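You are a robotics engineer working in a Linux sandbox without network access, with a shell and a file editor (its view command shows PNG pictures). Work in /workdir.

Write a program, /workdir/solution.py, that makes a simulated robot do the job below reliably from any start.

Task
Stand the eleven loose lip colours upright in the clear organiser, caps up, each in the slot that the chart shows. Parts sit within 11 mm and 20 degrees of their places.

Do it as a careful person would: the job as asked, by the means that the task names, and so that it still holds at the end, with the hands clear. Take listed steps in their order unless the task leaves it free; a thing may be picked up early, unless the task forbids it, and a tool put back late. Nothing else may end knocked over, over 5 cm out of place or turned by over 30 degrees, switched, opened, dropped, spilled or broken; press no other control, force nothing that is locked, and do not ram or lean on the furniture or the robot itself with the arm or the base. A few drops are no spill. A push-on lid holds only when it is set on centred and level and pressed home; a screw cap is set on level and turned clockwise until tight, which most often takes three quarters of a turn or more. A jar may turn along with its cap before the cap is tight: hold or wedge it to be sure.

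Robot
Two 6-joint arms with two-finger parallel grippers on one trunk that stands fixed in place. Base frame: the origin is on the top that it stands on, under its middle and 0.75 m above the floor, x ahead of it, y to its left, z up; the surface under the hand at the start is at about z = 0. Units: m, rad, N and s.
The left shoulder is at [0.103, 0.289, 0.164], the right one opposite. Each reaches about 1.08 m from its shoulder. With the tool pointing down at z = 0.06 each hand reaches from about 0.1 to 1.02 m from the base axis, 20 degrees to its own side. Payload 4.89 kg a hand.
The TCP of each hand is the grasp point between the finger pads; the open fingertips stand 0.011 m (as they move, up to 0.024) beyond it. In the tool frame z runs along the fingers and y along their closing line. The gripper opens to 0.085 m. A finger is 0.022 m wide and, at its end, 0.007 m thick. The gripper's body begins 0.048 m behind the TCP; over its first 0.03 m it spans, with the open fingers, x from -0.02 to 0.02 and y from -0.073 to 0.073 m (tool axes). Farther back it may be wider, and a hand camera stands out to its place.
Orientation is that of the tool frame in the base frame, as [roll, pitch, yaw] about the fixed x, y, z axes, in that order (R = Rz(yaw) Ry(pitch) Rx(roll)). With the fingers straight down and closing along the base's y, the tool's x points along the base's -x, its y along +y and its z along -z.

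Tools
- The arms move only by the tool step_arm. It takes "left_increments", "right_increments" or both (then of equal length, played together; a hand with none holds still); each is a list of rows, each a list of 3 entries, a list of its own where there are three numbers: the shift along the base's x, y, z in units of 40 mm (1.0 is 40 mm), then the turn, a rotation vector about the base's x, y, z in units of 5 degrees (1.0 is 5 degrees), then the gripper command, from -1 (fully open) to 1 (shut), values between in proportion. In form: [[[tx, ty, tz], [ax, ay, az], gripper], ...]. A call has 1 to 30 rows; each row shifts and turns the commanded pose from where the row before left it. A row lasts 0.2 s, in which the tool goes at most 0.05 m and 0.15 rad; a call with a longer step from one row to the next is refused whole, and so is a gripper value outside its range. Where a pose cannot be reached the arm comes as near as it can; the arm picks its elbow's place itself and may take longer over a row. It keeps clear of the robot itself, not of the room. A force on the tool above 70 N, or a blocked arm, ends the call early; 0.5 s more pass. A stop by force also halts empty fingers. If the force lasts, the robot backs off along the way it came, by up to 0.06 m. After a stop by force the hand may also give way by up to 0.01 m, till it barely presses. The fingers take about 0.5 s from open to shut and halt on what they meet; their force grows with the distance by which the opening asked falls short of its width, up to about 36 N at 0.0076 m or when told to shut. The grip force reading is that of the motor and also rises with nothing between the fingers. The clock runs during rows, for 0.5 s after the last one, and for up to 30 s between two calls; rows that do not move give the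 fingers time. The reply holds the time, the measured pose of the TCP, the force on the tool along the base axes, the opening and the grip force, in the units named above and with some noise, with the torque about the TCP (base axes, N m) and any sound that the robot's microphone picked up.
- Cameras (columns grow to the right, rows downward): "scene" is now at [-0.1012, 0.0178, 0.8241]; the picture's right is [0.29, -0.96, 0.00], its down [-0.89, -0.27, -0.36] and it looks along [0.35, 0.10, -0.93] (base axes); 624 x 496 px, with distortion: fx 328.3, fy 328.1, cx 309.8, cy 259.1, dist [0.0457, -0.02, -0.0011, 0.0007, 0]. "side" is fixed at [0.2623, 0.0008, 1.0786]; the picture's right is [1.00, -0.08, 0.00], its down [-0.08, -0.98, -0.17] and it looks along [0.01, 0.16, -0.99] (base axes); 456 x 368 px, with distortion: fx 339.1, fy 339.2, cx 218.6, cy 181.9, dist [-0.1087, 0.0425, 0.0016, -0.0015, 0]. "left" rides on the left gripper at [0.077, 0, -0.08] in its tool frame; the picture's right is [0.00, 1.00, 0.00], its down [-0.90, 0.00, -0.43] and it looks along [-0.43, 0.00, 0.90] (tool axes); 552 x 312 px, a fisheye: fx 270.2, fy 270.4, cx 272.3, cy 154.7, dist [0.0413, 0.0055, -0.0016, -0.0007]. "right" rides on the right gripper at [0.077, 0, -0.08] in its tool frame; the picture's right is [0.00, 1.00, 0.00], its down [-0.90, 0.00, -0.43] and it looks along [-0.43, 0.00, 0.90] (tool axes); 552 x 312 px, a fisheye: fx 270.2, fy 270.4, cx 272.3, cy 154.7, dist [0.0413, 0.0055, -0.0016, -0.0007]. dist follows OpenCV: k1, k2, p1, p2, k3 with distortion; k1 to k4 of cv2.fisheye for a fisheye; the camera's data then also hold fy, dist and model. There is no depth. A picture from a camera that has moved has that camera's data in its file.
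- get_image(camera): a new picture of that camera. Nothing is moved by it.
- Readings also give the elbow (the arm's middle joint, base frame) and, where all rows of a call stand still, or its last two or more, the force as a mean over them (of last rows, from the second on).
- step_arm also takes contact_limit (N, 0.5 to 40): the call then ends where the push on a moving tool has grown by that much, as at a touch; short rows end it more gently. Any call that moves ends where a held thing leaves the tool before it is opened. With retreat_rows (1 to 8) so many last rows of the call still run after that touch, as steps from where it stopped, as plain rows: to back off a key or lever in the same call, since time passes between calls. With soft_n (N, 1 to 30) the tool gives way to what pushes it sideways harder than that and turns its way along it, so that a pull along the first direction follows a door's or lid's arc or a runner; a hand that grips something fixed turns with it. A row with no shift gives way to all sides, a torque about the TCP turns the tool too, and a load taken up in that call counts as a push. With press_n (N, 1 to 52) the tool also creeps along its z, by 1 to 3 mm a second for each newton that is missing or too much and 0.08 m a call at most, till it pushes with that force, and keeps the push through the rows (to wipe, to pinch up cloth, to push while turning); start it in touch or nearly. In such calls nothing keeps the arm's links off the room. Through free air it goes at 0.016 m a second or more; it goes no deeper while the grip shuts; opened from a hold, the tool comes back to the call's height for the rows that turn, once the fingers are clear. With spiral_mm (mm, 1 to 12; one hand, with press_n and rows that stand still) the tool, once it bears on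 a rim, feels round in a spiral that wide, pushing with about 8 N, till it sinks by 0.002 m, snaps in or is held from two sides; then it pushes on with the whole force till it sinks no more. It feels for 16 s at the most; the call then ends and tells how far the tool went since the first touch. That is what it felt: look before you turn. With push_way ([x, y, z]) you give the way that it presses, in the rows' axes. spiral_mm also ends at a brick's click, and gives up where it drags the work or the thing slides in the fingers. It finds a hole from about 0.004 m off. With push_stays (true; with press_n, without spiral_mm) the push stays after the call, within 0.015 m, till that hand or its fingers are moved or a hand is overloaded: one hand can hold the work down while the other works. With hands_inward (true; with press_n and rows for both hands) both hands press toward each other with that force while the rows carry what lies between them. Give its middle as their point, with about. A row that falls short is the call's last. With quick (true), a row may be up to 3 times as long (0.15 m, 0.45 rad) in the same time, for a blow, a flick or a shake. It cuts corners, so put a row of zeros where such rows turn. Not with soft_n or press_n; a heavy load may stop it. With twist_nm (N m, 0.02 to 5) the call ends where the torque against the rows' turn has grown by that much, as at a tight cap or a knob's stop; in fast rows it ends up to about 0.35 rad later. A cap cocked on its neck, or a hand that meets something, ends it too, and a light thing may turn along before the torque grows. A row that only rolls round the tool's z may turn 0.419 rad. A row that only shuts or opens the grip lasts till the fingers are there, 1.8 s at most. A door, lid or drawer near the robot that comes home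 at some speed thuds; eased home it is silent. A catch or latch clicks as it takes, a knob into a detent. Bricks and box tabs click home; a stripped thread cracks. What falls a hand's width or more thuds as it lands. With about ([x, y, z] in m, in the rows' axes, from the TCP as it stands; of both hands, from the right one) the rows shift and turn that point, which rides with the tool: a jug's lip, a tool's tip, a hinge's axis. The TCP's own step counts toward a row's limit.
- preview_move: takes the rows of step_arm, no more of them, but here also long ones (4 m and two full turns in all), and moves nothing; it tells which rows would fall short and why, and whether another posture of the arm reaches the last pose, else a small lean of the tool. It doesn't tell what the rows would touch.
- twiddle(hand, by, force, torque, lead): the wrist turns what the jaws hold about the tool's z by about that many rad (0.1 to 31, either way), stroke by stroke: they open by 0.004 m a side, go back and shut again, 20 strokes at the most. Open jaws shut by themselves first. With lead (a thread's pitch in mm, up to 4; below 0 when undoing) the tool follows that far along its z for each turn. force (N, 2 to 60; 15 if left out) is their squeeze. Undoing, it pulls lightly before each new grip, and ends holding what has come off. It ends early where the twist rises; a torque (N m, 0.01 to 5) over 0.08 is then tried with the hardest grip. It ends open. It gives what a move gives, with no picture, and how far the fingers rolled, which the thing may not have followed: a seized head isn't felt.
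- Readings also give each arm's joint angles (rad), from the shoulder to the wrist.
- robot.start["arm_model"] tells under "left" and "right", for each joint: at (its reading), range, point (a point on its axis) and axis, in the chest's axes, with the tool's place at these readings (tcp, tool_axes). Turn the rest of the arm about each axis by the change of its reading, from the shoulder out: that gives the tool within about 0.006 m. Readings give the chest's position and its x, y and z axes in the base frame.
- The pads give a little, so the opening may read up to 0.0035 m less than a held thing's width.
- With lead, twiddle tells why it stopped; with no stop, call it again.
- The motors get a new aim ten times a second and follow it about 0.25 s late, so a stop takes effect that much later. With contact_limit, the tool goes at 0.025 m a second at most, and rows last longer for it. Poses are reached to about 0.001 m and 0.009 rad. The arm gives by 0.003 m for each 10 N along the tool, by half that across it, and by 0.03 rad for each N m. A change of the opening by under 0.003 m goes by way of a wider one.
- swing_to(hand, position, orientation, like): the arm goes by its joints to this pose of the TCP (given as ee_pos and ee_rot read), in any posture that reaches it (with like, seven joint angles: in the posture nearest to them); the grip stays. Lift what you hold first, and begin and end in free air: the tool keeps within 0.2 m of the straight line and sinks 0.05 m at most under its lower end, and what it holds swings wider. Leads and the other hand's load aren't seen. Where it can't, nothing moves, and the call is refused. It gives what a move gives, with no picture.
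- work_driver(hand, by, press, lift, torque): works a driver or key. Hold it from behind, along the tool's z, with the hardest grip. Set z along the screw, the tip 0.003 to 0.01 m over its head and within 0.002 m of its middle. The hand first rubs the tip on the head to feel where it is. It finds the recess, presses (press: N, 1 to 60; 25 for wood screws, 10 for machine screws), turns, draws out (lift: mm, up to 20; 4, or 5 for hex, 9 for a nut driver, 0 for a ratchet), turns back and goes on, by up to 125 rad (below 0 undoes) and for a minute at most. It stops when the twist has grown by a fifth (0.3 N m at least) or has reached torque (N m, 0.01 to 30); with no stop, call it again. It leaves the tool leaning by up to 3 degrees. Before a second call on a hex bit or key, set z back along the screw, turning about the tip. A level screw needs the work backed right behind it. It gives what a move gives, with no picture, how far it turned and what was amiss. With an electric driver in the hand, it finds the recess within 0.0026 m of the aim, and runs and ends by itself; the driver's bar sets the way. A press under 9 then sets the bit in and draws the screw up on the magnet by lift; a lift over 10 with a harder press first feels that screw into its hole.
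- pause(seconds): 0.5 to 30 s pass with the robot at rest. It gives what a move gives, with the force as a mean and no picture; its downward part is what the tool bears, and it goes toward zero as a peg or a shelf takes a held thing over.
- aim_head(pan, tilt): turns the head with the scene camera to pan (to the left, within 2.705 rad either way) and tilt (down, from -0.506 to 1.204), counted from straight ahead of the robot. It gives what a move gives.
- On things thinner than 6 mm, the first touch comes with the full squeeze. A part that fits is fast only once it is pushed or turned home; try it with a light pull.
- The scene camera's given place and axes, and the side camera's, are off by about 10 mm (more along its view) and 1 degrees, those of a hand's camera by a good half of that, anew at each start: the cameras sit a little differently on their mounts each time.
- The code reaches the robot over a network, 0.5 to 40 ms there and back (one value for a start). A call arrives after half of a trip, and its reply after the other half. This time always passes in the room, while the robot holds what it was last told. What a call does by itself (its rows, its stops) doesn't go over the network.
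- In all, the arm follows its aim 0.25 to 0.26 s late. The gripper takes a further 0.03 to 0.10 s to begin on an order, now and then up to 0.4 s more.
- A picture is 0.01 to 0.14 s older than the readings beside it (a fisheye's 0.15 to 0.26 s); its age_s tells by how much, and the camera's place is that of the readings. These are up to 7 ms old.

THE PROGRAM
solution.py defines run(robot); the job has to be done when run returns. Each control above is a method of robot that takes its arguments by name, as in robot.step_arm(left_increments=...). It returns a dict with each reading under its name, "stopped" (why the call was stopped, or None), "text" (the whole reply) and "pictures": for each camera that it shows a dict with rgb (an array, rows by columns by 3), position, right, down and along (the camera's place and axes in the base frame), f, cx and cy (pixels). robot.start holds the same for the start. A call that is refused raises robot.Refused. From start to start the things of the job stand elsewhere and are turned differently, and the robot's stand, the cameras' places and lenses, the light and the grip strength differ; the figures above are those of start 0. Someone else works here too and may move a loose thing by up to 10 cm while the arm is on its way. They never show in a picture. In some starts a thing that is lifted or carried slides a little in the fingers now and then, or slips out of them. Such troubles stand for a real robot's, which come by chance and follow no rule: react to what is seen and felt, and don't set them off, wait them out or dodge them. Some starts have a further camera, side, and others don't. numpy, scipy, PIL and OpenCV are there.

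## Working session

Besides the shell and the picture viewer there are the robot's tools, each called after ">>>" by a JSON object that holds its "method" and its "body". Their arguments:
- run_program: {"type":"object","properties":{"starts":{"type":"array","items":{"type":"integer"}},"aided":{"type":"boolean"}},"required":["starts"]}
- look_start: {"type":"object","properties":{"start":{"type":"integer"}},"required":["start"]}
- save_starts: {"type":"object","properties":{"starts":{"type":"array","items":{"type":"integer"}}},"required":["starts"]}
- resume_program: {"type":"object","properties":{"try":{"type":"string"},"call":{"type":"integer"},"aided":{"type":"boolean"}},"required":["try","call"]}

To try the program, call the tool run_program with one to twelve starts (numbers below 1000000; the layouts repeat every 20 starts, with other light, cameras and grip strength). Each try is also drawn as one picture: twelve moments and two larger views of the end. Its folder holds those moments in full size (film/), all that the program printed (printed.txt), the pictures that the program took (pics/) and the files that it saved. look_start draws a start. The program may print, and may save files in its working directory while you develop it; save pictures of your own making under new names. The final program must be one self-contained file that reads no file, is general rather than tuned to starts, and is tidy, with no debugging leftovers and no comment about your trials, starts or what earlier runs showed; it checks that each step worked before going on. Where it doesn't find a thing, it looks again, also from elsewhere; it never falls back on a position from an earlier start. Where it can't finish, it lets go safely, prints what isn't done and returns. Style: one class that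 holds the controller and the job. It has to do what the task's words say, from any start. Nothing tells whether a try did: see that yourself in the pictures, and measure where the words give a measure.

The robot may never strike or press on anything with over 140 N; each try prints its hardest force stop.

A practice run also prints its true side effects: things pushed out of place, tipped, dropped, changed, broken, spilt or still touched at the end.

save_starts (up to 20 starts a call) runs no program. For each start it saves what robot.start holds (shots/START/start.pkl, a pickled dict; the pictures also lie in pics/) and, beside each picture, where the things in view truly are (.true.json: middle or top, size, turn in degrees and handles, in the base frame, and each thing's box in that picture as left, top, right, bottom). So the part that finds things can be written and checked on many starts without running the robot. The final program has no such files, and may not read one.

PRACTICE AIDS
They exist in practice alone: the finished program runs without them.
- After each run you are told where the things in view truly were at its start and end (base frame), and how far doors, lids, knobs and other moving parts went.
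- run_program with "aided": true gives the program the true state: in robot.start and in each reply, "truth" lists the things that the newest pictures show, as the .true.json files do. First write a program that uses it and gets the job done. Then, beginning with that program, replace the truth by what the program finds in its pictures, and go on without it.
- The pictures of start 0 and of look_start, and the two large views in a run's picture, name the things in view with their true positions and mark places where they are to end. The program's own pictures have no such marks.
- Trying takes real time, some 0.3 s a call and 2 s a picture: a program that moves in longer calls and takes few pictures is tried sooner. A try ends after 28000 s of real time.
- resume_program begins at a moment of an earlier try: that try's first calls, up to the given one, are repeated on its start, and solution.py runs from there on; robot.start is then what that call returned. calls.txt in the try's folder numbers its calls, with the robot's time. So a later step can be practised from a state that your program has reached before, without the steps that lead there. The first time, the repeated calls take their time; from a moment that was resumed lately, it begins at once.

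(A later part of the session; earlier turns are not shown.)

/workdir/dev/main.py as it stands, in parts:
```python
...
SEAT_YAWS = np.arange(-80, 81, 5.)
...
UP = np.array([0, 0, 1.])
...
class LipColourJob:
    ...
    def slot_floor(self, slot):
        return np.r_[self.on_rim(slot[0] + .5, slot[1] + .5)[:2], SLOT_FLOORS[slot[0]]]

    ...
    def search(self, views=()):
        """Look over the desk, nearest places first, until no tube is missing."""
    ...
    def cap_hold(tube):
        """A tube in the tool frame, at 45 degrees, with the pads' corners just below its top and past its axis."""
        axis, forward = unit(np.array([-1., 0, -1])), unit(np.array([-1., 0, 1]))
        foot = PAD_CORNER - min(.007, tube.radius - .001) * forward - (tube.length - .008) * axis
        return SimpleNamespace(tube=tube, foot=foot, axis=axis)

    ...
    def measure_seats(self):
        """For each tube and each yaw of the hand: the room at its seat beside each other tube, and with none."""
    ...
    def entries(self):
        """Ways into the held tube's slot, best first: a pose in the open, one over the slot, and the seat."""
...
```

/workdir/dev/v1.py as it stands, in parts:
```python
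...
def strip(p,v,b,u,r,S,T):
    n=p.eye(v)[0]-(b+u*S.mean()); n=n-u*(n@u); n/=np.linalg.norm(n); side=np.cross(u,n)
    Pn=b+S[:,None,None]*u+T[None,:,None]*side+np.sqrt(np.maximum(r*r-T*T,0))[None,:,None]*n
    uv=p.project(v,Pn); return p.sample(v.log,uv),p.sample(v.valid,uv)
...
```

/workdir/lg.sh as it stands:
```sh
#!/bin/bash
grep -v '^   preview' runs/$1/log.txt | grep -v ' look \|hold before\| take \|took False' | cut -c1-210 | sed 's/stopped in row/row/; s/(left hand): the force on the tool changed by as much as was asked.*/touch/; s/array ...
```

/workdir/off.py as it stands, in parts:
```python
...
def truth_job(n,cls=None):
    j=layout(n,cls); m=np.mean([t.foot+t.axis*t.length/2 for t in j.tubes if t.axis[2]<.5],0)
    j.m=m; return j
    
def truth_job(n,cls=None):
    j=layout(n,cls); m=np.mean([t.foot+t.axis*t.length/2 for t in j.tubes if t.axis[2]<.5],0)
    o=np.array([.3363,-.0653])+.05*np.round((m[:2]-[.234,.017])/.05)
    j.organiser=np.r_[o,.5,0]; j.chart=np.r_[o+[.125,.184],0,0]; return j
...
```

>>> {"method": "run_program", "body": {"starts": [0,2,3,4,5,6,7,8,9,11], "aided": true}}

```text
start 0: the program ran to its end; ended at 812 s after 515 calls; force stops 0; side effects: gloss blush is still touched; picture: runs/021_start0/film.png
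truly, at the start (base frame, m): slim nude lip gloss middle [0.263, -0.059, 0.007], turned -83.0 degrees; coral lip gloss middle [0.273, -0.154, 0.007], turned -78.0 degrees; spare mauve lip gloss middle [0.226, 0.137, 0.008], turned -103.0 degrees; rose lip gloss middle [0.243, 0.231, 0.007], turned -79.0 degrees; grey lip gloss middle [0.273, 0.089, 0.008], turned -81.0 degrees; lilac lip gloss middle [0.226, -0.218, 0.008], turned -109.0 degrees; black lipstick middle [0.215, 0.032, 0.014], turned 130.0 degrees; blush pink lip gloss middle [0.244, -0.101, 0.009], turned -89.0 degrees; yellow lip gloss middle [0.23, 0.285, 0.011], turned -98.0 degrees; spare cherry lip gloss middle [0.258, -0.014, 0.008], turned -83.0 degrees; red and white lipstick middle [0.336, 0.19, 0.015], turned -33.0 degrees; pink rosette lip gloss wand middle [0.427, -0.074, 0.102], turned -90.0 degrees; dark teal lip gloss wand middle [0.427, -0.047, 0.103], turned -90.0 degrees; plum lip gloss wand middle [0.427, -0.022, 0.103], turned -90.0 degrees; brick-red lip gloss wand middle [0.428, -0.13, 0.095], turned -90.0 degrees; beige square lip gloss wand middle [0.427, 0.0, 0.103], turned -90.0 degrees
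truly, at the end (base frame, m): slim nude lip gloss middle [0.374, 0.001, 0.05], turned 77.0 degrees; coral lip gloss middle [0.374, -0.026, 0.042], turned 55.0 degrees; spare mauve lip gloss middle [0.375, -0.053, 0.045], turned 55.0 degrees; rose lip gloss middle [0.374, -0.078, 0.043], turned 50.0 degrees; grey lip gloss middle [0.375, -0.104, 0.03], turned 91.0 degrees; lilac lip gloss middle [0.376, -0.129, 0.044], turned 130.0 degrees; black lipstick middle [0.215, 0.032, 0.014], turned 130.0 degrees; blush pink lip gloss middle [0.267, -0.01, 0.009], turned 42.0 degrees; yellow lip gloss middle [0.349, -0.051, 0.032], turned 63.0 degrees; spare cherry lip gloss middle [0.348, -0.105, 0.04], turned 71.0 degrees; red and white lipstick middle [0.348, -0.131, 0.018], turned -78.0 degrees; blush pink lip gloss wand middle [0.254, 0.005, 0.009], turned 42.0 degrees; black lipstick cap middle [0.215, 0.032, 0.049], turned 130.0 degrees; yellow lip gloss wand middle [0.349, -0.051, 0.053], turned 63.0 degrees; coral lip gloss wand middle [0.374, -0.026, 0.067], turned 55.0 degrees; slim nude lip gloss wand middle [0.374, 0.001, 0.079], turned 77.0 degrees
Trouble: the yellow gloss left the fingers
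Trouble: the fingers have no room at the rose gloss
Trouble: the fingers have no room at the yellow gloss
Trouble: the pale pink gloss left the fingers
Trouble: there is no place to lay the pale pink gloss down
Trouble: there is no place to lay the pale pink gloss down
Trouble: there is no place to lay the pale pink gloss down
Trouble: there is no place to lay the pale pink gloss down
Trouble: there is no place to lay the pale pink gloss down
Trouble: there is no place to lay the pale pink gloss down
Trouble: there is no place to lay the pale pink gloss down
Trouble: there is no place to lay the pale pink gloss down
Trouble: there is no place to lay the pale pink gloss down
clock 811.8 real 1994

start 2: the program ran to its end; ended at 759 s after 487 calls; force stops 0; side effects: none; picture: runs/021_start2/film.png
truly, at the start (base frame, m): slim nude lip gloss middle [0.262, -0.115, 0.007], turned -87.0 degrees; coral lip gloss middle [0.255, -0.215, 0.007], turned -90.0 degrees; spare mauve lip gloss middle [0.24, 0.082, 0.008], turned -96.0 degrees; rose lip gloss middle [0.228, 0.172, 0.007], turned -92.0 degrees; grey lip gloss middle [0.284, 0.026, 0.008], turned -102.0 degrees; lilac lip gloss middle [0.251, -0.26, 0.008], turned -97.0 degrees; black lipstick middle [0.241, -0.024, 0.014], turned 109.0 degrees; blush pink lip gloss middle [0.272, -0.157, 0.009], turned -97.0 degrees; yellow lip gloss middle [0.222, 0.224, 0.011], turned -92.0 degrees; spare cherry lip gloss middle [0.261, -0.079, 0.008], turned -96.0 degrees; red and white lipstick middle [0.318, 0.208, 0.015], turned 109.0 degrees; grey-blue click pen button middle [0.598, 0.327, 0.168], slid to -0.0 (shut 0.0, open 0.005); mint pen cap middle [0.566, 0.321, 0.13], turned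 -59.0 degrees; green-capped pen cap middle [0.552, 0.292, 0.123], turned -59.0 degrees; white and lime pen button middle [0.614, 0.313, 0.166], slid to -0.0 (shut 0.0, open 0.005); grey-capped pen cap middle [0.556, 0.276, 0.119], turned -59.0 degrees
truly, at the end (base frame, m): slim nude lip gloss middle [0.373, -0.05, 0.05], turned 75.0 degrees; coral lip gloss middle [0.374, -0.076, 0.042], turned 55.0 degrees; spare mauve lip gloss middle [0.374, -0.102, 0.045], turned 54.0 degrees; rose lip gloss middle [0.375, -0.129, 0.043], turned 92.0 degrees; grey lip gloss middle [0.375, -0.154, 0.03], turned 126.0 degrees; lilac lip gloss middle [0.377, -0.18, 0.044], turned 130.0 degrees; black lipstick middle [0.347, -0.049, 0.017], turned 49.0 degrees; blush pink lip gloss middle [0.348, -0.075, 0.033], turned 25.0 degrees; yellow lip gloss middle [0.349, -0.101, 0.032], turned 130.0 degrees; spare cherry lip gloss middle [0.349, -0.156, 0.04], turned 70.0 degrees; red and white lipstick middle [0.349, -0.18, 0.018], turned 63.0 degrees; lilac lip gloss wand middle [0.377, -0.18, 0.067], turned 130.0 degrees; spare cherry lip gloss wand middle [0.349, -0.156, 0.064], turned 70.0 degrees; red and white lipstick cap middle [0.349, -0.18, 0.055], turned 63.0 degrees; grey lip gloss wand middle [0.375, -0.154, 0.064], turned 126.0 degrees; pink pearl lip gloss wand middle [0.402, -0.155, 0.077], turned -90.0 degrees
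truly, parts that move: grey-blue click pen button slides from 0 (shut) to 5 (open) mm: -0 at the start, -0 to -0 on the way, -0 at the end; white and lime pen button slides from 0 (shut) to 5 (open) mm: -0 at the start, -0 to -0 on the way, -0 at the end
Trouble: the yellow gloss left the fingers
clock 758.8 real 1659

start 3: the program ran to its end; ended at 867 s after 559 calls; force stops 0; side effects: none; picture: runs/021_start3/film.png
truly, at the start (base frame, m): slim nude lip gloss middle [0.195, -0.116, 0.007], turned -90.0 degrees; coral lip gloss middle [0.214, -0.21, 0.007], turned -92.0 degrees; spare mauve lip gloss middle [0.195, 0.076, 0.008], turned -90.0 degrees; rose lip gloss middle [0.185, 0.172, 0.007], turned -91.0 degrees; grey lip gloss middle [0.228, 0.038, 0.008], turned -93.0 degrees; lilac lip gloss middle [0.186, -0.245, 0.008], turned -88.0 degrees; black lipstick middle [0.127, -0.024, 0.014], turned -34.0 degrees; blush pink lip gloss middle [0.173, -0.162, 0.009], turned -94.0 degrees; yellow lip gloss middle [0.188, 0.238, 0.011], turned -94.0 degrees; spare cherry lip gloss middle [0.228, -0.076, 0.008], turned -108.0 degrees; red and white lipstick middle [0.27, 0.16, 0.015], turned 95.0 degrees; grey-blue click pen button middle [0.548, 0.327, 0.168], slid to -0.0 (shut 0.0, open 0.005); white and lime pen button middle [0.564, 0.313, 0.166], slid to -0.0 (shut 0.0, open 0.005); green-capped pen cap middle [0.502, 0.292, 0.123], turned -59.0 degrees; mint pen cap middle [0.516, 0.321, 0.13], turned -59.0 degrees; gold pen cap middle [0.568, 0.296, 0.148], turned -59.0 degrees
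truly, at the end (base frame, m): slim nude lip gloss middle [0.324, -0.051, 0.05], turned 77.0 degrees; coral lip gloss middle [0.324, -0.076, 0.042], turned 52.0 degrees; spare mauve lip gloss middle [0.324, -0.102, 0.045], turned 92.0 degrees; rose lip gloss middle [0.324, -0.128, 0.043], turned -73.0 degrees; grey lip gloss middle [0.325, -0.154, 0.03], turned 126.0 degrees; lilac lip gloss middle [0.326, -0.18, 0.044], turned 108.0 degrees; black lipstick middle [0.298, -0.05, 0.017], turned -64.0 degrees; blush pink lip gloss middle [0.299, -0.075, 0.033], turned 25.0 degrees; yellow lip gloss middle [0.299, -0.102, 0.032], turned 64.0 degrees; spare cherry lip gloss middle [0.299, -0.155, 0.04], turned 71.0 degrees; red and white lipstick middle [0.299, -0.18, 0.018], turned 50.0 degrees; lilac lip gloss wand middle [0.326, -0.18, 0.067], turned 108.0 degrees; spare cherry lip gloss wand middle [0.299, -0.155, 0.064], turned 71.0 degrees; red and white lipstick cap middle [0.299, -0.18, 0.055], turned 50.0 degrees; grey lip gloss wand middle [0.325, -0.154, 0.064], turned 126.0 degrees; pink pearl lip gloss wand middle [0.352, -0.155, 0.077], turned -90.0 degrees
truly, parts that move: grey-blue click pen button slides from 0 (shut) to 5 (open) mm: -0 at the start, -0 to -0 on the way, -0 at the end; white and lime pen button slides from 0 (shut) to 5 (open) mm: -0 at the start, -0 to -0 on the way, -0 at the end
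Trouble: the fingers have no room at the yellow gloss
Trouble: the fingers have no room at the rose gloss
Trouble: the rose gloss left the fingers
Trouble: the lilac gloss left the fingers
clock 867.2 real 1737

start 4: the program ran to its end; ended at 778 s after 499 calls; force stops 0; side effects: none; picture: runs/021_start4/film.png
truly, at the start (base frame, m): slim nude lip gloss middle [0.266, -0.113, 0.007], turned -88.0 degrees; coral lip gloss middle [0.228, -0.204, 0.007], turned -85.0 degrees; spare mauve lip gloss middle [0.234, 0.082, 0.008], turned -108.0 degrees; rose lip gloss middle [0.232, 0.151, 0.007], turned -121.0 degrees; grey lip gloss middle [0.277, 0.031, 0.008], turned -95.0 degrees; lilac lip gloss middle [0.269, -0.256, 0.008], turned -100.0 degrees; black lipstick middle [0.266, -0.014, 0.014], turned -157.0 degrees; blush pink lip gloss middle [0.251, -0.16, 0.009], turned -86.0 degrees; yellow lip gloss middle [0.24, 0.239, 0.011], turned -87.0 degrees; spare cherry lip gloss middle [0.248, -0.064, 0.008], turned -90.0 degrees; red and white lipstick middle [0.35, 0.132, 0.015], turned 19.0 degrees; green-capped pen cap middle [0.552, 0.292, 0.123], turned -59.0 degrees; mint pen cap middle [0.566, 0.321, 0.13], turned -59.0 degrees; lilac highlighter pen cap middle [0.57, 0.265, 0.123], turned -58.0 degrees; grey-capped pen cap middle [0.556, 0.276, 0.119], turned -59.0 degrees; gold pen cap middle [0.618, 0.296, 0.148], turned -59.0 degrees
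truly, at the end (base frame, m): slim nude lip gloss middle [0.373, -0.05, 0.05], turned 76.0 degrees; coral lip gloss middle [0.373, -0.076, 0.042], turned 62.0 degrees; spare mauve lip gloss middle [0.375, -0.102, 0.045], turned 56.0 degrees; rose lip gloss middle [0.375, -0.129, 0.043], turned 93.0 degrees; grey lip gloss middle [0.375, -0.154, 0.03], turned 126.0 degrees; lilac lip gloss middle [0.376, -0.179, 0.044], turned 131.0 degrees; black lipstick middle [0.347, -0.05, 0.017], turned 143.0 degrees; blush pink lip gloss middle [0.35, -0.074, 0.033], turned 25.0 degrees; yellow lip gloss middle [0.35, -0.103, 0.032], turned 85.0 degrees; spare cherry lip gloss middle [0.35, -0.155, 0.04], turned 77.0 degrees; red and white lipstick middle [0.35, -0.179, 0.018], turned -11.0 degrees; lilac lip gloss wand middle [0.376, -0.179, 0.067], turned 131.0 degrees; spare cherry lip gloss wand middle [0.35, -0.155, 0.064], turned 77.0 degrees; red and white lipstick cap middle [0.35, -0.179, 0.055], turned -11.0 degrees; grey lip gloss wand middle [0.375, -0.154, 0.064], turned 126.0 degrees; pink pearl lip gloss wand middle [0.402, -0.155, 0.077], turned -90.0 degrees
Trouble: the fingers have no room at the yellow gloss
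clock 778.4 real 1635

start 5: the program ran to its end; ended at 761 s after 472 calls; force stops 0; side effects: none; picture: runs/021_start5/film.png
truly, at the start (base frame, m): slim nude lip gloss middle [0.274, -0.166, 0.007], turned -107.0 degrees; coral lip gloss middle [0.266, -0.256, 0.007], turned -75.0 degrees; spare mauve lip gloss middle [0.251, 0.034, 0.008], turned -85.0 degrees; rose lip gloss middle [0.246, 0.109, 0.007], turned -112.0 degrees; grey lip gloss middle [0.233, -0.032, 0.008], turned -106.0 degrees; lilac lip gloss middle [0.258, -0.313, 0.008], turned -91.0 degrees; black lipstick middle [0.302, -0.057, 0.014], turned 52.0 degrees; blush pink lip gloss middle [0.28, -0.215, 0.009], turned -89.0 degrees; yellow lip gloss middle [0.216, 0.186, 0.011], turned -83.0 degrees; spare cherry lip gloss middle [0.26, -0.114, 0.008], turned -92.0 degrees; red and white lipstick middle [0.349, 0.171, 0.015], turned -46.0 degrees; grey-blue click pen button middle [0.598, 0.277, 0.168], slid to -0.0 (shut 0.0, open 0.005); white and lime pen button middle [0.614, 0.263, 0.166], slid to -0.0 (shut 0.0, open 0.005); gold pen cap middle [0.618, 0.246, 0.148], turned -59.0 degrees; mint pen cap middle [0.566, 0.271, 0.13], turned -59.0 degrees; black gel pen cap middle [0.615, 0.23, 0.138], turned -59.0 degrees
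truly, at the end (base frame, m): slim nude lip gloss middle [0.374, -0.102, 0.05], turned 78.0 degrees; coral lip gloss middle [0.375, -0.126, 0.042], turned 60.0 degrees; spare mauve lip gloss middle [0.376, -0.153, 0.045], turned 91.0 degrees; rose lip gloss middle [0.375, -0.179, 0.043], turned 140.0 degrees; grey lip gloss middle [0.375, -0.205, 0.03], turned 126.0 degrees; lilac lip gloss middle [0.377, -0.23, 0.044], turned 130.0 degrees; black lipstick middle [0.347, -0.1, 0.017], turned -8.0 degrees; blush pink lip gloss middle [0.349, -0.125, 0.033], turned 26.0 degrees; yellow lip gloss middle [0.349, -0.152, 0.032], turned 69.0 degrees; spare cherry lip gloss middle [0.349, -0.204, 0.04], turned 69.0 degrees; red and white lipstick middle [0.349, -0.23, 0.018], turned -71.0 degrees; lilac lip gloss wand middle [0.377, -0.23, 0.067], turned 130.0 degrees; spare cherry lip gloss wand middle [0.349, -0.204, 0.064], turned 69.0 degrees; red and white lipstick cap middle [0.349, -0.23, 0.055], turned -71.0 degrees; grey lip gloss wand middle [0.375, -0.205, 0.064], turned 126.0 degrees; pink pearl lip gloss wand middle [0.402, -0.205, 0.077], turned -90.0 degrees
truly, parts that move: grey-blue click pen button slides from 0 (shut) to 5 (open) mm: -0 at the start, -0 to -0 on the way, -0 at the end; white and lime pen button slides from 0 (shut) to 5 (open) mm: -0 at the start, -0 to -0 on the way, -0 at the end
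Trouble: the coral gloss left the fingers
clock 760.6 real 1557

start 6: the program ran to its end; ended at 721 s after 456 calls; force stops 0; side effects: none; picture: runs/021_start6/film.png
truly, at the start (base frame, m): slim nude lip gloss middle [0.256, -0.11, 0.007], turned -91.0 degrees; coral lip gloss middle [0.227, -0.2, 0.007], turned -88.0 degrees; spare mauve lip gloss middle [0.255, 0.089, 0.008], turned -94.0 degrees; rose lip gloss middle [0.245, 0.158, 0.007], turned -93.0 degrees; grey lip gloss middle [0.29, 0.025, 0.008], turned -89.0 degrees; lilac lip gloss middle [0.267, -0.248, 0.008], turned -91.0 degrees; black lipstick middle [0.232, -0.021, 0.014], turned -176.0 degrees; blush pink lip gloss middle [0.283, -0.153, 0.009], turned -86.0 degrees; yellow lip gloss middle [0.236, 0.221, 0.011], turned -83.0 degrees; spare cherry lip gloss middle [0.225, -0.071, 0.008], turned -83.0 degrees; red and white lipstick middle [0.418, 0.249, 0.015], turned -104.0 degrees; grey-blue click pen button middle [0.598, 0.326, 0.168], slid to -0.0 (shut 0.0, open 0.005); plum lip gloss wand middle [0.427, -0.072, 0.103], turned -90.0 degrees; dark teal lip gloss wand middle [0.427, -0.097, 0.103], turned -90.0 degrees; beige square lip gloss wand middle [0.427, -0.05, 0.103], turned -90.0 degrees; pink rosette lip gloss wand middle [0.427, -0.124, 0.102], turned -90.0 degrees
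truly, at the end (base frame, m): slim nude lip gloss middle [0.374, -0.05, 0.05], turned 76.0 degrees; coral lip gloss middle [0.374, -0.076, 0.042], turned 54.0 degrees; spare mauve lip gloss middle [0.375, -0.103, 0.045], turned 91.0 degrees; rose lip gloss middle [0.375, -0.129, 0.043], turned 139.0 degrees; grey lip gloss middle [0.376, -0.155, 0.03], turned 126.0 degrees; lilac lip gloss middle [0.374, -0.178, 0.044], turned 131.0 degrees; black lipstick middle [0.348, -0.05, 0.017], turned 123.0 degrees; blush pink lip gloss middle [0.35, -0.076, 0.033], turned 18.0 degrees; yellow lip gloss middle [0.35, -0.104, 0.032], turned 81.0 degrees; spare cherry lip gloss middle [0.35, -0.155, 0.04], turned 71.0 degrees; red and white lipstick middle [0.35, -0.182, 0.018], turned -149.0 degrees; lilac lip gloss wand middle [0.374, -0.178, 0.067], turned 131.0 degrees; spare cherry lip gloss wand middle [0.35, -0.155, 0.064], turned 71.0 degrees; red and white lipstick cap middle [0.35, -0.182, 0.055], turned -149.0 degrees; grey lip gloss wand middle [0.376, -0.155, 0.064], turned 126.0 degrees; pink pearl lip gloss wand middle [0.402, -0.156, 0.077], turned -90.0 degrees
truly, parts that move: grey-blue click pen button slides from 0 (shut) to 5 (open) mm: -0 at the start, -0 to -0 on the way, -0 at the end; white and lime pen button slides from 0 (shut) to 5 (open) mm: -0 at the start, -0 to -0 on the way, -0 at the end
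clock 720.9 real 1600

start 7: the program ran to its end; ended at 802 s after 508 calls; force stops 0; side effects: none; picture: runs/021_start7/film.png
truly, at the start (base frame, m): slim nude lip gloss middle [0.251, -0.102, 0.007], turned -94.0 degrees; coral lip gloss middle [0.237, -0.206, 0.007], turned -94.0 degrees; spare mauve lip gloss middle [0.238, 0.093, 0.008], turned -97.0 degrees; rose lip gloss middle [0.239, 0.167, 0.007], turned -117.0 degrees; grey lip gloss middle [0.233, 0.026, 0.008], turned -80.0 degrees; lilac lip gloss middle [0.27, -0.248, 0.008], turned -89.0 degrees; black lipstick middle [0.288, -0.008, 0.014], turned 6.0 degrees; blush pink lip gloss middle [0.284, -0.162, 0.009], turned -98.0 degrees; yellow lip gloss middle [0.234, 0.233, 0.011], turned -88.0 degrees; spare cherry lip gloss middle [0.258, -0.064, 0.008], turned -87.0 degrees; red and white lipstick middle [0.414, 0.187, 0.015], turned -95.0 degrees; white and lime pen button middle [0.614, 0.313, 0.166], slid to -0.0 (shut 0.0, open 0.005); mint pen cap middle [0.566, 0.321, 0.13], turned -59.0 degrees; green-capped pen cap middle [0.552, 0.292, 0.123], turned -59.0 degrees; gold pen cap middle [0.618, 0.296, 0.148], turned -59.0 degrees; short black pen cap middle [0.581, 0.325, 0.123], turned -58.0 degrees
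truly, at the end (base frame, m): slim nude lip gloss middle [0.373, -0.051, 0.05], turned 75.0 degrees; coral lip gloss middle [0.374, -0.077, 0.042], turned 62.0 degrees; spare mauve lip gloss middle [0.374, -0.103, 0.045], turned 89.0 degrees; rose lip gloss middle [0.374, -0.129, 0.043], turned 123.0 degrees; grey lip gloss middle [0.375, -0.155, 0.03], turned 124.0 degrees; lilac lip gloss middle [0.375, -0.181, 0.044], turned -163.0 degrees; black lipstick middle [0.349, -0.05, 0.017], turned -54.0 degrees; blush pink lip gloss middle [0.349, -0.077, 0.033], turned -100.0 degrees; yellow lip gloss middle [0.348, -0.103, 0.032], turned 71.0 degrees; spare cherry lip gloss middle [0.349, -0.156, 0.04], turned 71.0 degrees; red and white lipstick middle [0.349, -0.181, 0.018], turned -119.0 degrees; lilac lip gloss wand middle [0.375, -0.181, 0.067], turned -163.0 degrees; spare cherry lip gloss wand middle [0.349, -0.156, 0.064], turned 71.0 degrees; red and white lipstick cap middle [0.349, -0.181, 0.055], turned -119.0 degrees; grey lip gloss wand middle [0.375, -0.155, 0.064], turned 124.0 degrees; pink pearl lip gloss wand middle [0.401, -0.156, 0.077], turned -90.0 degrees
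truly, parts that move: white and lime pen button slides from 0 (shut) to 5 (open) mm: -0 at the start, -0 to -0 on the way, -0 at the end
Trouble: the pale pink gloss left the fingers
Trouble: the coral gloss left the fingers
Trouble: the lilac gloss left the fingers
clock 802.2 real 1697

start 8: the program ran to its end; ended at 769 s after 482 calls; force stops 0; side effects: none; picture: runs/021_start8/film.png
truly, at the start (base frame, m): slim nude lip gloss middle [0.272, -0.161, 0.007], turned -91.0 degrees; coral lip gloss middle [0.241, -0.263, 0.007], turned -92.0 degrees; spare mauve lip gloss middle [0.233, 0.036, 0.008], turned -94.0 degrees; rose lip gloss middle [0.243, 0.123, 0.007], turned -97.0 degrees; grey lip gloss middle [0.286, -0.01, 0.008], turned -84.0 degrees; lilac lip gloss middle [0.234, -0.325, 0.008], turned -117.0 degrees; black lipstick middle [0.239, -0.058, 0.014], turned 164.0 degrees; blush pink lip gloss middle [0.261, -0.215, 0.009], turned -102.0 degrees; yellow lip gloss middle [0.22, 0.166, 0.011], turned -92.0 degrees; spare cherry lip gloss middle [0.263, -0.119, 0.008], turned -102.0 degrees; red and white lipstick middle [0.343, 0.064, 0.015], turned 40.0 degrees; grey-blue click pen button middle [0.598, 0.276, 0.168], slid to -0.0 (shut 0.0, open 0.005); white and lime pen button middle [0.614, 0.263, 0.166], slid to -0.0 (shut 0.0, open 0.005); brick-red lip gloss wand middle [0.428, -0.23, 0.095], turned -90.0 degrees; pink rosette lip gloss wand middle [0.427, -0.174, 0.102], turned -90.0 degrees; gold pen cap middle [0.618, 0.246, 0.148], turned -59.0 degrees
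truly, at the end (base frame, m): slim nude lip gloss middle [0.374, -0.1, 0.05], turned 77.0 degrees; coral lip gloss middle [0.374, -0.125, 0.042], turned 66.0 degrees; spare mauve lip gloss middle [0.374, -0.151, 0.045], turned 61.0 degrees; rose lip gloss middle [0.375, -0.177, 0.043], turned 60.0 degrees; grey lip gloss middle [0.375, -0.204, 0.03], turned 124.0 degrees; lilac lip gloss middle [0.376, -0.227, 0.044], turned 132.0 degrees; black lipstick middle [0.349, -0.099, 0.017], turned 104.0 degrees; blush pink lip gloss middle [0.351, -0.124, 0.033], turned 25.0 degrees; yellow lip gloss middle [0.348, -0.152, 0.032], turned 69.0 degrees; spare cherry lip gloss middle [0.35, -0.203, 0.04], turned 75.0 degrees; red and white lipstick middle [0.35, -0.23, 0.018], turned 44.0 degrees; lilac lip gloss wand middle [0.376, -0.227, 0.067], turned 132.0 degrees; spare cherry lip gloss wand middle [0.35, -0.203, 0.064], turned 75.0 degrees; red and white lipstick cap middle [0.35, -0.23, 0.055], turned 44.0 degrees; grey lip gloss wand middle [0.375, -0.204, 0.064], turned 124.0 degrees; pink pearl lip gloss wand middle [0.402, -0.205, 0.077], turned -90.0 degrees
truly, parts that move: grey-blue click pen button slides from 0 (shut) to 5 (open) mm: -0 at the start, -0 to -0 on the way, -0 at the end; white and lime pen button slides from 0 (shut) to 5 (open) mm: -0 at the start, -0 to -0 on the way, -0 at the end
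Trouble: the lilac gloss left the fingers
clock 769.2 real 1623

start 9: the program ran to its end; ended at 746 s after 475 calls; force stops 0; side effects: none; picture: runs/021_start9/film.png
truly, at the start (base frame, m): slim nude lip gloss middle [0.237, -0.17, 0.007], turned -92.0 degrees; coral lip gloss middle [0.228, -0.266, 0.007], turned -79.0 degrees; spare mauve lip gloss middle [0.226, 0.036, 0.008], turned -93.0 degrees; rose lip gloss middle [0.232, 0.111, 0.007], turned -90.0 degrees; grey lip gloss middle [0.249, -0.024, 0.008], turned -98.0 degrees; lilac lip gloss middle [0.248, -0.326, 0.008], turned -88.0 degrees; black lipstick middle [0.27, -0.068, 0.014], turned 134.0 degrees; blush pink lip gloss middle [0.287, -0.217, 0.009], turned -79.0 degrees; yellow lip gloss middle [0.22, 0.164, 0.011], turned -91.0 degrees; spare cherry lip gloss middle [0.259, -0.13, 0.008], turned -101.0 degrees; red and white lipstick middle [0.326, 0.151, 0.015], turned 48.0 degrees; pink rosette lip gloss wand middle [0.427, -0.174, 0.102], turned -90.0 degrees; dark teal lip gloss wand middle [0.427, -0.147, 0.103], turned -90.0 degrees; brick-red lip gloss wand middle [0.428, -0.23, 0.095], turned -90.0 degrees; plum lip gloss wand middle [0.427, -0.122, 0.103], turned -90.0 degrees; dove-topped lip gloss wand middle [0.428, -0.204, 0.093], turned -90.0 degrees
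truly, at the end (base frame, m): slim nude lip gloss middle [0.375, -0.1, 0.05], turned 74.0 degrees; coral lip gloss middle [0.374, -0.126, 0.042], turned 58.0 degrees; spare mauve lip gloss middle [0.374, -0.153, 0.045], turned 89.0 degrees; rose lip gloss middle [0.375, -0.179, 0.043], turned 123.0 degrees; grey lip gloss middle [0.375, -0.205, 0.03], turned 126.0 degrees; lilac lip gloss middle [0.376, -0.231, 0.044], turned 11.0 degrees; black lipstick middle [0.349, -0.101, 0.017], turned 74.0 degrees; blush pink lip gloss middle [0.35, -0.126, 0.033], turned 30.0 degrees; yellow lip gloss middle [0.349, -0.153, 0.032], turned 71.0 degrees; spare cherry lip gloss middle [0.35, -0.205, 0.04], turned 69.0 degrees; red and white lipstick middle [0.35, -0.231, 0.018], turned 23.0 degrees; lilac lip gloss wand middle [0.376, -0.231, 0.067], turned 11.0 degrees; spare cherry lip gloss wand middle [0.35, -0.205, 0.064], turned 69.0 degrees; red and white lipstick cap middle [0.35, -0.231, 0.055], turned 23.0 degrees; grey lip gloss wand middle [0.375, -0.205, 0.064], turned 126.0 degrees; pink pearl lip gloss wand middle [0.402, -0.206, 0.077], turned -90.0 degrees
truly, parts that move: grey-blue click pen button slides from 0 (shut) to 5 (open) mm: -0 at the start, -0 to -0 on the way, -0 at the end; white and lime pen button slides from 0 (shut) to 5 (open) mm: -0 at the start, -0 to -0 on the way, -0 at the end
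Trouble: the pale pink gloss left the fingers
Trouble: the lilac gloss left the fingers
clock 745.5 real 1632

start 11: the program ran to its end; ended at 758 s after 473 calls; force stops 0; side effects: none; picture: runs/021_start11/film.png
truly, at the start (base frame, m): slim nude lip gloss middle [0.186, -0.079, 0.007], turned -88.0 degrees; coral lip gloss middle [0.218, -0.169, 0.007], turned -98.0 degrees; spare mauve lip gloss middle [0.182, 0.13, 0.008], turned -98.0 degrees; rose lip gloss middle [0.195, 0.217, 0.007], turned -96.0 degrees; grey lip gloss middle [0.256, 0.065, 0.008], turned -90.0 degrees; lilac lip gloss middle [0.223, -0.214, 0.008], turned -90.0 degrees; black lipstick middle [0.166, 0.028, 0.014], turned 3.0 degrees; blush pink lip gloss middle [0.225, -0.12, 0.009], turned -88.0 degrees; yellow lip gloss middle [0.177, 0.267, 0.011], turned -82.0 degrees; spare cherry lip gloss middle [0.189, -0.024, 0.008], turned -97.0 degrees; red and white lipstick middle [0.253, 0.268, 0.015], turned 156.0 degrees; beige square lip gloss wand middle [0.377, 0.0, 0.103], turned -90.0 degrees; lip colour chart middle [0.495, 0.083, 0.17], turned -85.0 degrees; plum lip gloss wand middle [0.377, -0.022, 0.103], turned -90.0 degrees; dark teal lip gloss wand middle [0.377, -0.047, 0.103], turned -90.0 degrees; grey-blue click pen button middle [0.548, 0.376, 0.168], slid to -0.0 (shut 0.0, open 0.005)
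truly, at the end (base frame, m): slim nude lip gloss middle [0.325, -0.001, 0.05], turned 77.0 degrees; coral lip gloss middle [0.324, -0.027, 0.042], turned 56.0 degrees; spare mauve lip gloss middle [0.324, -0.054, 0.045], turned 56.0 degrees; rose lip gloss middle [0.324, -0.079, 0.043], turned 93.0 degrees; grey lip gloss middle [0.325, -0.105, 0.03], turned 126.0 degrees; lilac lip gloss middle [0.327, -0.13, 0.044], turned 131.0 degrees; black lipstick middle [0.298, 0.0, 0.017], turned -12.0 degrees; blush pink lip gloss middle [0.299, -0.026, 0.033], turned 41.0 degrees; yellow lip gloss middle [0.299, -0.053, 0.032], turned 84.0 degrees; spare cherry lip gloss middle [0.299, -0.106, 0.04], turned 75.0 degrees; red and white lipstick middle [0.3, -0.131, 0.018], turned 71.0 degrees; black lipstick cap middle [0.298, 0.0, 0.052], turned -12.0 degrees; slim nude lip gloss wand middle [0.325, -0.001, 0.079], turned 77.0 degrees; blush pink lip gloss wand middle [0.299, -0.026, 0.052], turned 41.0 degrees; coral lip gloss wand middle [0.324, -0.027, 0.067], turned 56.0 degrees; square dusty pink lip gloss wand middle [0.351, -0.001, 0.079], turned -90.0 degrees
truly, parts that move: grey-blue click pen button slides from 0 (shut) to 5 (open) mm: -0 at the start, -0 to -0 on the way, -0 at the end; lamp head turns from -15 (shut) to 50 (open) degrees: -0.1 at the start, -0.1 to -0.1 on the way, -0.1 at the end; white and lime pen button slides from 0 (shut) to 5 (open) mm: -0 at the start, -0 to -0 on the way, -0 at the end
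Trouble: the fingers have no room at the yellow gloss
Trouble: the fingers have no room at the yellow gloss
clock 757.6 real 1644
```

```bash
cd /workdir; cp dev/main.py dev/v3.py; for d in runs/021_*; do echo == $d; grep -v '^   preview' $d/log.txt | grep -v ' look ' | grep -B2 -A3 'left the fingers' | grep 'took True\|TROUBLE\|left the tool\|found' | cut -c1-190 | sed 's/array//g; s/; the commanded pose.*//; s/(left hand): the held thing//; s/  */ /g'; done
```

```text
== runs/021_start0
 45 116.2 414 took True [0.217, 0.287, 0.027, -8.342, -20.283] w 0.0216
 stop 47 [0.2778, 0.2849, 0.0771] [-0.2, 0.9, 0.5] stopped in row 8 left the tool
 48 120.8 429 TROUBLE the yellow gloss left the fingers
 52 124.3 440 found yellow gloss (([0.228, 0.28 , 0.011]), ([-1. , 0.01, 0. ])) err foot [-0.2 0.5 0. ] top [-0.2 1.3 0. ]
 499 790.0 1623 took True [0.233, -0.101, 0.026, 1.466, -0.115] w 0.0173
 stop 501 [0.3206, 0.058, 0.0552] [0.9, 0.1, -0.4] stopped in row 15 left the tool
 502 795.3 1633 TROUBLE the pale pink gloss left the fingers
 506 800.0 1642 found pale pink gloss (([ 0.285, -0.033, 0.009]), ([-0.67, 0.74, 0. ])) err foot [ 39.9 -45.2 0. ] top [-68.2 72.8 0. ]
== runs/021_start11
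== runs/021_start2
 62 143.5 516 took True [0.395, 0.117, 0.028, 76.81, -45.034] w 0.0213
 stop 64 [0.3769, 0.0797, 0.1199] [-0.7, -0.1, 0.3] stopped in row 9 left the tool
 65 147.1 524 TROUBLE the yellow gloss left the fingers
 69 151.6 534 found yellow gloss (([0.396, 0.096, 0.011]), ([0.13, 0.99, 0. ])) err foot [-2.7 0.4 0. ] top [-2.2 0.3 0. ]
== runs/021_start3
 228 372.9 945 took True [0.311, 0.082, 0.027, 90.389, -44.805] w 0.0126
 stop 230 [0.2938, 0.0616, 0.1424] [-0.4, 0.7, -0.7] stopped in row 8 left the tool
 231 376.9 950 TROUBLE the rose gloss left the fingers
 235 381.7 958 found rose gloss (([0.263, 0.023, 0.006]), ([0.19, 0.98, 0. ])) err foot [-12.8 -69. -0.5] top [ 23.2 117.5 -0.5]
 513 796.4 1619 took True [0.174, -0.244, 0.026, 2.097, 0.115] w 0.0166
 stop 515 [0.2242, 0.0729, 0.0554] [-0.6, 0.0, 0.5] stopped in row 21 left the tool
 516 803.8 1632 TROUBLE the lilac gloss left the fingers
 520 809.1 1640 found lilac gloss (([ 0.242, -0.053, 0.009]), ([-0.41, 0.91, 0. ])) err foot [ 0.8 -1.2 1. ] top [-0.7 -1.9 1. ]
== runs/021_start4
== runs/021_start5
 365 595.1 1261 took True [0.389, 0.07, 0.027, 88.098, -45.206] w 0.0144
 stop 367 [0.389, 0.071, 0.1896] [-1.0, -0.6, -0.1] stopped in row 7 left the tool
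 368 598.5 1266 TROUBLE the coral gloss left the fingers
 372 603.5 1275 found coral gloss (([ 0.389, -0.023, 0.007]), ([-0., 1., 0.])) err foot [ 2.5 -0.2 0. ] top [-0.9 -0.1 0. ]
== runs/021_start6
== runs/021_start7
 238 398.7 1025 took True [0.274, -0.162, 0.026, -8.628, -0.115] w 0.0176
 stop 240 [0.3254, -0.0521, 0.1358] [0.0, 1.5, 1.3] stopped in row 12 left the tool
 241 405.8 1038 TROUBLE the pale pink gloss left the fingers
 245 409.4 1044 found pale pink gloss (([ 0.291, -0.199, 0.009]), ([-0.92, 0.38, 0. ])) err foot [ 54.1 -26.9 0. ] top [-92.9 36.3 0. ]
 367 584.9 1307 took True [0.223, -0.207, 0.026, -6.795, -0.286] w 0.0144
 stop 369 [0.2755, -0.0365, 0.0551] [0.2, 0.4, 0.1] stopped in row 14 left the tool
 370 590.9 1318 TROUBLE the coral gloss left the fingers
 374 595.4 1325 found coral gloss (([ 0.313, -0.149, 0.007]), ([-0.96, 0.27, 0. ])) err foot [-1.1 -3.7 0. ] top [-0.8 -2.7 0. ]
 461 731.5 1566 took True [0.258, -0.249, 0.026, 1.294, -0.0] w 0.0173
 stop 463 [0.2759, 0.0122, 0.0545] [-0.2, -0.2, -0.2] stopped in row 17 left the tool
 464 738.1 1578 TROUBLE the lilac gloss left the fingers
 468 743.0 1587 found lilac gloss (([ 0.315, -0.1 , 0.009]), ([-0.76, 0.65, 0. ])) err foot [-0.6 -3.5 1. ] top [2.4 0.1 1. ]
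== runs/021_start8
 433 693.3 1471 took True [0.224, -0.321, 0.025, -26.619, -0.0] w 0.0167
 stop 435 [0.237, -0.2828, 0.1] [-0.5, -0.1, -0.3] stopped in row 7 left the tool
 436 699.8 1485 TROUBLE the lilac gloss left the fingers
 440 703.5 1493 found lilac gloss (([ 0.258, -0.336, 0.009]), ([-0.9 , 0.43, 0. ])) err foot [0.7 0.6 1. ] top [ 0.1 -0.6 1. ]
== runs/021_start9
 235 389.8 1047 took True [0.278, -0.22, 0.026, 10.233, -0.115] w 0.0176
 stop 237 [0.3608, 0.0226, 0.1019] [0.5, -0.3, 0.6] stopped in row 26 left the tool
 238 399.7 1063 TROUBLE the pale pink gloss left the fingers
 242 405.2 1073 found pale pink gloss (([ 0.354, -0.03 , 0.009]), ([0.16, 0.99, 0. ])) err foot [ 0.1 -2.3 0. ] top [-1.1 -2.1 0. ]
 425 668.8 1476 took True [0.235, -0.327, 0.026, 1.982, -0.172] w 0.0172
 stop 427 [0.2859, 0.0237, 0.0759] [-0.4, -0.4, 0.5] stopped in row 25 left the tool
 428 678.0 1493 TROUBLE the lilac gloss left the fingers
 432 683.6 1502 found lilac gloss (([ 0.261, -0.069, 0.009]), ([-0.1 , 0.99, 0. ])) err foot [-0.2 -1.9 1. ] top [-1.9 -2.1 1. ]
```

```bash
cd /workdir && python - <<'EOF'
import re,glob,numpy as np
H=[];P=[];I=[]
for d in sorted(glob.glob('runs/021_*')):
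    for l in open(d+'/log.txt'):
        m=re.search(r'err foot \[(.*?)\] top \[(.*?)\]',l)
        if not m: continue
        e=np.array((m[1]+' '+m[2]).split(),float)
        if 'hold after' in l: H.append((np.abs(e).max(),d[9:],l.strip()[:120]))
        if 'placed' in l: P.append((np.abs(e).max(),d[9:],l.strip()[:120]))
        if 'inspect' in l: I.append((np.abs(e).max(),d[9:],re.sub(r'\(array.*\)\)','',l.strip())[:120]))
for X in (H,P,I):
    print(len(X))
    for x in sorted(X)[::-1][:6]: print(x[1:])
EOF
./lg.sh 021_start0 | grep -A14 'TROUBLE the pale pink gloss left' | head -30;  grep -A12 'took True' runs/021_start0/log.txt | grep preview | tail -4 | cut -c1-200
```

```text
108
('start7', '275  462.2 1121   hold after None err foot [-0.2 -0.5 -2.7] top [ 0.1 -0.7 -2.7]')
('start8', '469  753.2 1589   hold after None err foot [ 0.5 -2.6 -1. ] top [ 0.6  0.5 -0.9]')
('start5', '424  686.0 1405   hold after None err foot [ 0.6  2.6 -1.4] top [ 0.9 -1.1 -1.4]')
('start9', '255  426.2 1102   hold after None err foot [-0.6 -0.6 -2.5] top [-1.1 -1.  -2.5]')
('start8', '263  448.9 1093   hold after None err foot [-2.5 -1.5 -1.9] top [-0.2  0.7 -1.9]')
('start9', '325  520.4 1245   hold after None err foot [-0.1  0.3 -2.4] top [-0.6 -0.1 -2.4]')
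108
('start8', '482  769.2 1623   placed lilac gloss err foot [ 0.  -3.1  0. ] top [ 0.  -3.1  0. ]')
('start6', '456  720.9 1600   placed lilac gloss err foot [ 1.6 -2.6  0. ] top [ 1.6 -2.6  0. ]')
('start5', '434  699.4 1431   placed nude gloss err foot [0.6 2.4 0. ] top [0.6 2.4 0. ]')
('start8', '276  464.3 1120   placed pale pink gloss err foot [-2.2 -1.8 -0. ] top [-2.2 -1.8  0. ]')
('start4', '307  496.0 1156   placed pale pink gloss err foot [-1. -2. -0.] top [-1. -2.  0.]')
('start2', '368  572.5 1320   placed cherry gloss err foot [ 0.4  2.  -0.5] top [ 0.4  2.  -0.5]')
226
('start7', '487  774.1 1638 inspect lilac gloss  err foot [-1.6 -1.1  1. ] top [ 4.  -0.9  1. ]')
('start3', '311  492.8 1117 inspect coral gloss  err foot [-1.5 -0.2  0. ] top [-1.3  3.5  0. ]')
('start7', '265  446.8 1097 inspect pale pink gloss  err foot [ 1.2 -3.3  0. ] top [-0.8 -3.3  0. ]')
('start4', '206  350.6  949 inspect yellow gloss  err foot [-0.7 -1.   0. ] top [-3.2 -1.   0. ]')
('start5', '254  434.7 1020 inspect pale pink gloss  err foot [ 0.5 -3.   0. ] top [-2.  -2.4  0. ]')
('start9', '246  412.7 1084 inspect pale pink gloss  err foot [ 0.6 -2.9  0. ] top [-0.9 -2.7  0. ]')
 502 795.3 1633 TROUBLE the pale pink gloss left the fingers
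 502 795.3 1633 search ['pale pink gloss']
 506 800.0 1642 found pale pink gloss (([ 0.285,-0.033,0.009]),([-0.67,0.74,0. ])) err foot [ 39.9 -45.2 0. ] top [-68.2 72.8 0. ]
 510 805.5 1653 inspect pale pink gloss (([ 0.287,-0.033,0.009]),([-0.66,0.75,0. ])) err foot [ 0.2 -0.6 0. ] top [1.5 0.5 0. ]
 515 811.8 1662 took True [0.26,-0.002,0.025,-48.277,-0.115] w 0.0180
 515 811.8 1667 no route [0.386,0.126,0.055,-90.0,-0.115]
 515 811.8 1671 no route [0.386,0.176,0.055,-90.0,-0.115]
 515 811.8 1676 no route [0.361,0.125,0.055,-105.0,-0.115]
 515 811.8 1680 no route [0.361,0.126,0.055,-90.0,-0.115]
 515 811.8 1683 no route [0.361,0.175,0.055,-105.0,-0.115]
 515 811.8 1687 no route [0.361,0.176,0.055,-90.0,-0.115]
 515 811.8 1691 no route [0.316,0.125,0.055,-105.0,-0.115]
 515 811.8 1695 no route [0.317,0.125,0.055,-125.0,-0.115]
 515 811.8 1695 TROUBLE there is no place to lay the pale pink gloss down
 515 811.8 1700 no route [0.386,0.126,0.055,-90.0,-0.115]
   preview left hand would fall short: row 8 (row 8: the arm would meet the robot's body; short by 0.004 m and 0.035 rad; no clear posture reaches the last pose 
```

```bash
cd /workdir && cat > t2.py <<'EOF'
from off import *
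for n in (0,12):
  j=truth_job(n); T=j.tubes; j.measure_seats(); rooms=j.seat_rooms; keep=[(t.foot,t.axis) for t in T]
  y=[t.foot[1] for t in T]; st=[t.axis[2]>.5 for t in T]
  for w in (0,.15,.3,.6):
    @lru_cache(None)
    def best(done):
        ch=[]
        for k in set(range(11))-done:
            c,rest=best(done|{k}); r=rooms[k][[*done,-1]].min(0); cross=sum(.3 if st[i] else .1 for i in range(11) if i not in done and i!=k and y[i]>y[k]-.15*st[i])
            beh=any(T[i].slot==(T[k].slot[0]-1,T[k].slot[1]) for i in done)
            ch.append((c+np.exp(-r.max()/.002)+cross+w*beh,((k,r.max(),SEAT_YAWS[r.argmax()],cross),)+rest))
        return min(ch,default=(0,()))
    o=best(frozenset())[1]; line=[]
    for k,r,yw,c in o:
        t=T[k]; j.held=j.cap_hold(t); e=next(j.entries()); j.held=None; line.append('%s(%.1f,%d,%s)'%(t.name[:3],e[3]*1e3,e[2][3],np.round((e[0]-e[1])[:3]*100).astype(int)))
        t.foot,t.axis,t.placed=j.slot_floor(t.slot),UP,True
    for t,(f,a) in zip(T,keep): t.foot,t.axis,t.placed=f,a,False
    print(n,w,'%.1f'%sum(x[3] for x in o),' '.join(line))
EOF
python t2.py
```

```text
0 0 1.2 red(24.9,-20,[-4  0  0]) yel(18.1,-15,[-4  0  0]) ros(5.9,-25,[-4  0  0]) pal(5.8,-65,[-4  0  0]) bla(11.2,-80,[-4  0  0]) mau(2.1,-25,[0 0 8]) gre(2.2,35,[-4  0  0]) che(9.3,-20,[-4  0  0]) cor(2.2,-30,[0 0 7]) nud(8.6,-15,[0 4 0]) lil(1.5,40,[ 0 -4  0])
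0 0.15 1.2 red(24.9,-20,[-4  0  0]) ros(11.0,0,[-4  0  0]) bla(22.2,-20,[-4  0  0]) mau(3.6,-35,[-4  0  0]) pal(4.1,45,[-4  0  0]) yel(3.0,45,[-4  0  0]) gre(2.2,35,[-4  0  0]) che(9.3,-20,[-4  0  0]) cor(2.2,-30,[0 0 7]) nud(8.6,-15,[0 4 0]) lil(1.5,40,[ 0 -4  0])
0 0.3 1.6 red(24.9,-20,[-4  0  0]) ros(11.0,0,[-4  0  0]) bla(22.2,-20,[-4  0  0]) mau(3.6,-35,[-4  0  0]) cor(3.1,-35,[-4  0  0]) pal(4.1,45,[-4  0  0]) yel(3.0,45,[-4  0  0]) gre(2.2,35,[-4  0  0]) che(9.3,-20,[-4  0  0]) nud(8.6,-15,[0 4 0]) lil(1.5,40,[ 0 -4  0])
0 0.6 1.6 red(24.9,-20,[-4  0  0]) ros(11.0,0,[-4  0  0]) bla(22.2,-20,[-4  0  0]) mau(3.6,-35,[-4  0  0]) cor(3.1,-35,[-4  0  0]) pal(4.1,45,[-4  0  0]) yel(3.0,45,[-4  0  0]) gre(2.2,35,[-4  0  0]) che(9.3,-20,[-4  0  0]) nud(8.6,-15,[0 4 0]) lil(1.5,40,[ 0 -4  0])
12 0 1.1 red(24.9,-20,[-4  0  0]) yel(21.9,-20,[-4  0  0]) ros(5.9,-25,[-4  0  0]) pal(5.8,-65,[-4  0  0]) bla(11.2,-80,[-4  0  0]) mau(2.1,-25,[0 0 8]) gre(2.2,35,[-4  0  0]) che(9.3,-20,[-4  0  0]) cor(2.2,-30,[0 0 7]) nud(8.6,-15,[0 4 0]) lil(1.5,40,[ 0 -4  0])
12 0.15 1.1 red(24.9,-20,[-4  0  0]) ros(11.0,0,[-4  0  0]) bla(22.2,-20,[-4  0  0]) mau(3.6,-35,[-4  0  0]) pal(4.1,45,[-4  0  0]) yel(3.0,45,[-4  0  0]) gre(2.2,35,[-4  0  0]) che(9.3,-20,[-4  0  0]) cor(2.2,-30,[0 0 7]) nud(8.6,-15,[0 4 0]) lil(1.5,40,[ 0 -4  0])
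12 0.3 1.5 red(24.9,-20,[-4  0  0]) ros(11.0,0,[-4  0  0]) bla(22.2,-20,[-4  0  0]) mau(3.6,-35,[-4  0  0]) cor(3.1,-35,[-4  0  0]) pal(4.1,45,[-4  0  0]) yel(3.0,45,[-4  0  0]) gre(2.2,35,[-4  0  0]) che(9.3,-20,[-4  0  0]) nud(8.6,-15,[0 4 0]) lil(1.5,40,[ 0 -4  0])
12 0.6 1.5 red(24.9,-20,[-4  0  0]) ros(11.0,0,[-4  0  0]) bla(22.2,-20,[-4  0  0]) mau(3.6,-35,[-4  0  0]) cor(3.1,-35,[-4  0  0]) pal(4.1,45,[-4  0  0]) yel(3.0,45,[-4  0  0]) gre(2.2,35,[-4  0  0]) che(9.3,-20,[-4  0  0]) nud(8.6,-15,[0 4 0]) lil(1.5,40,[ 0 -4  0])
```

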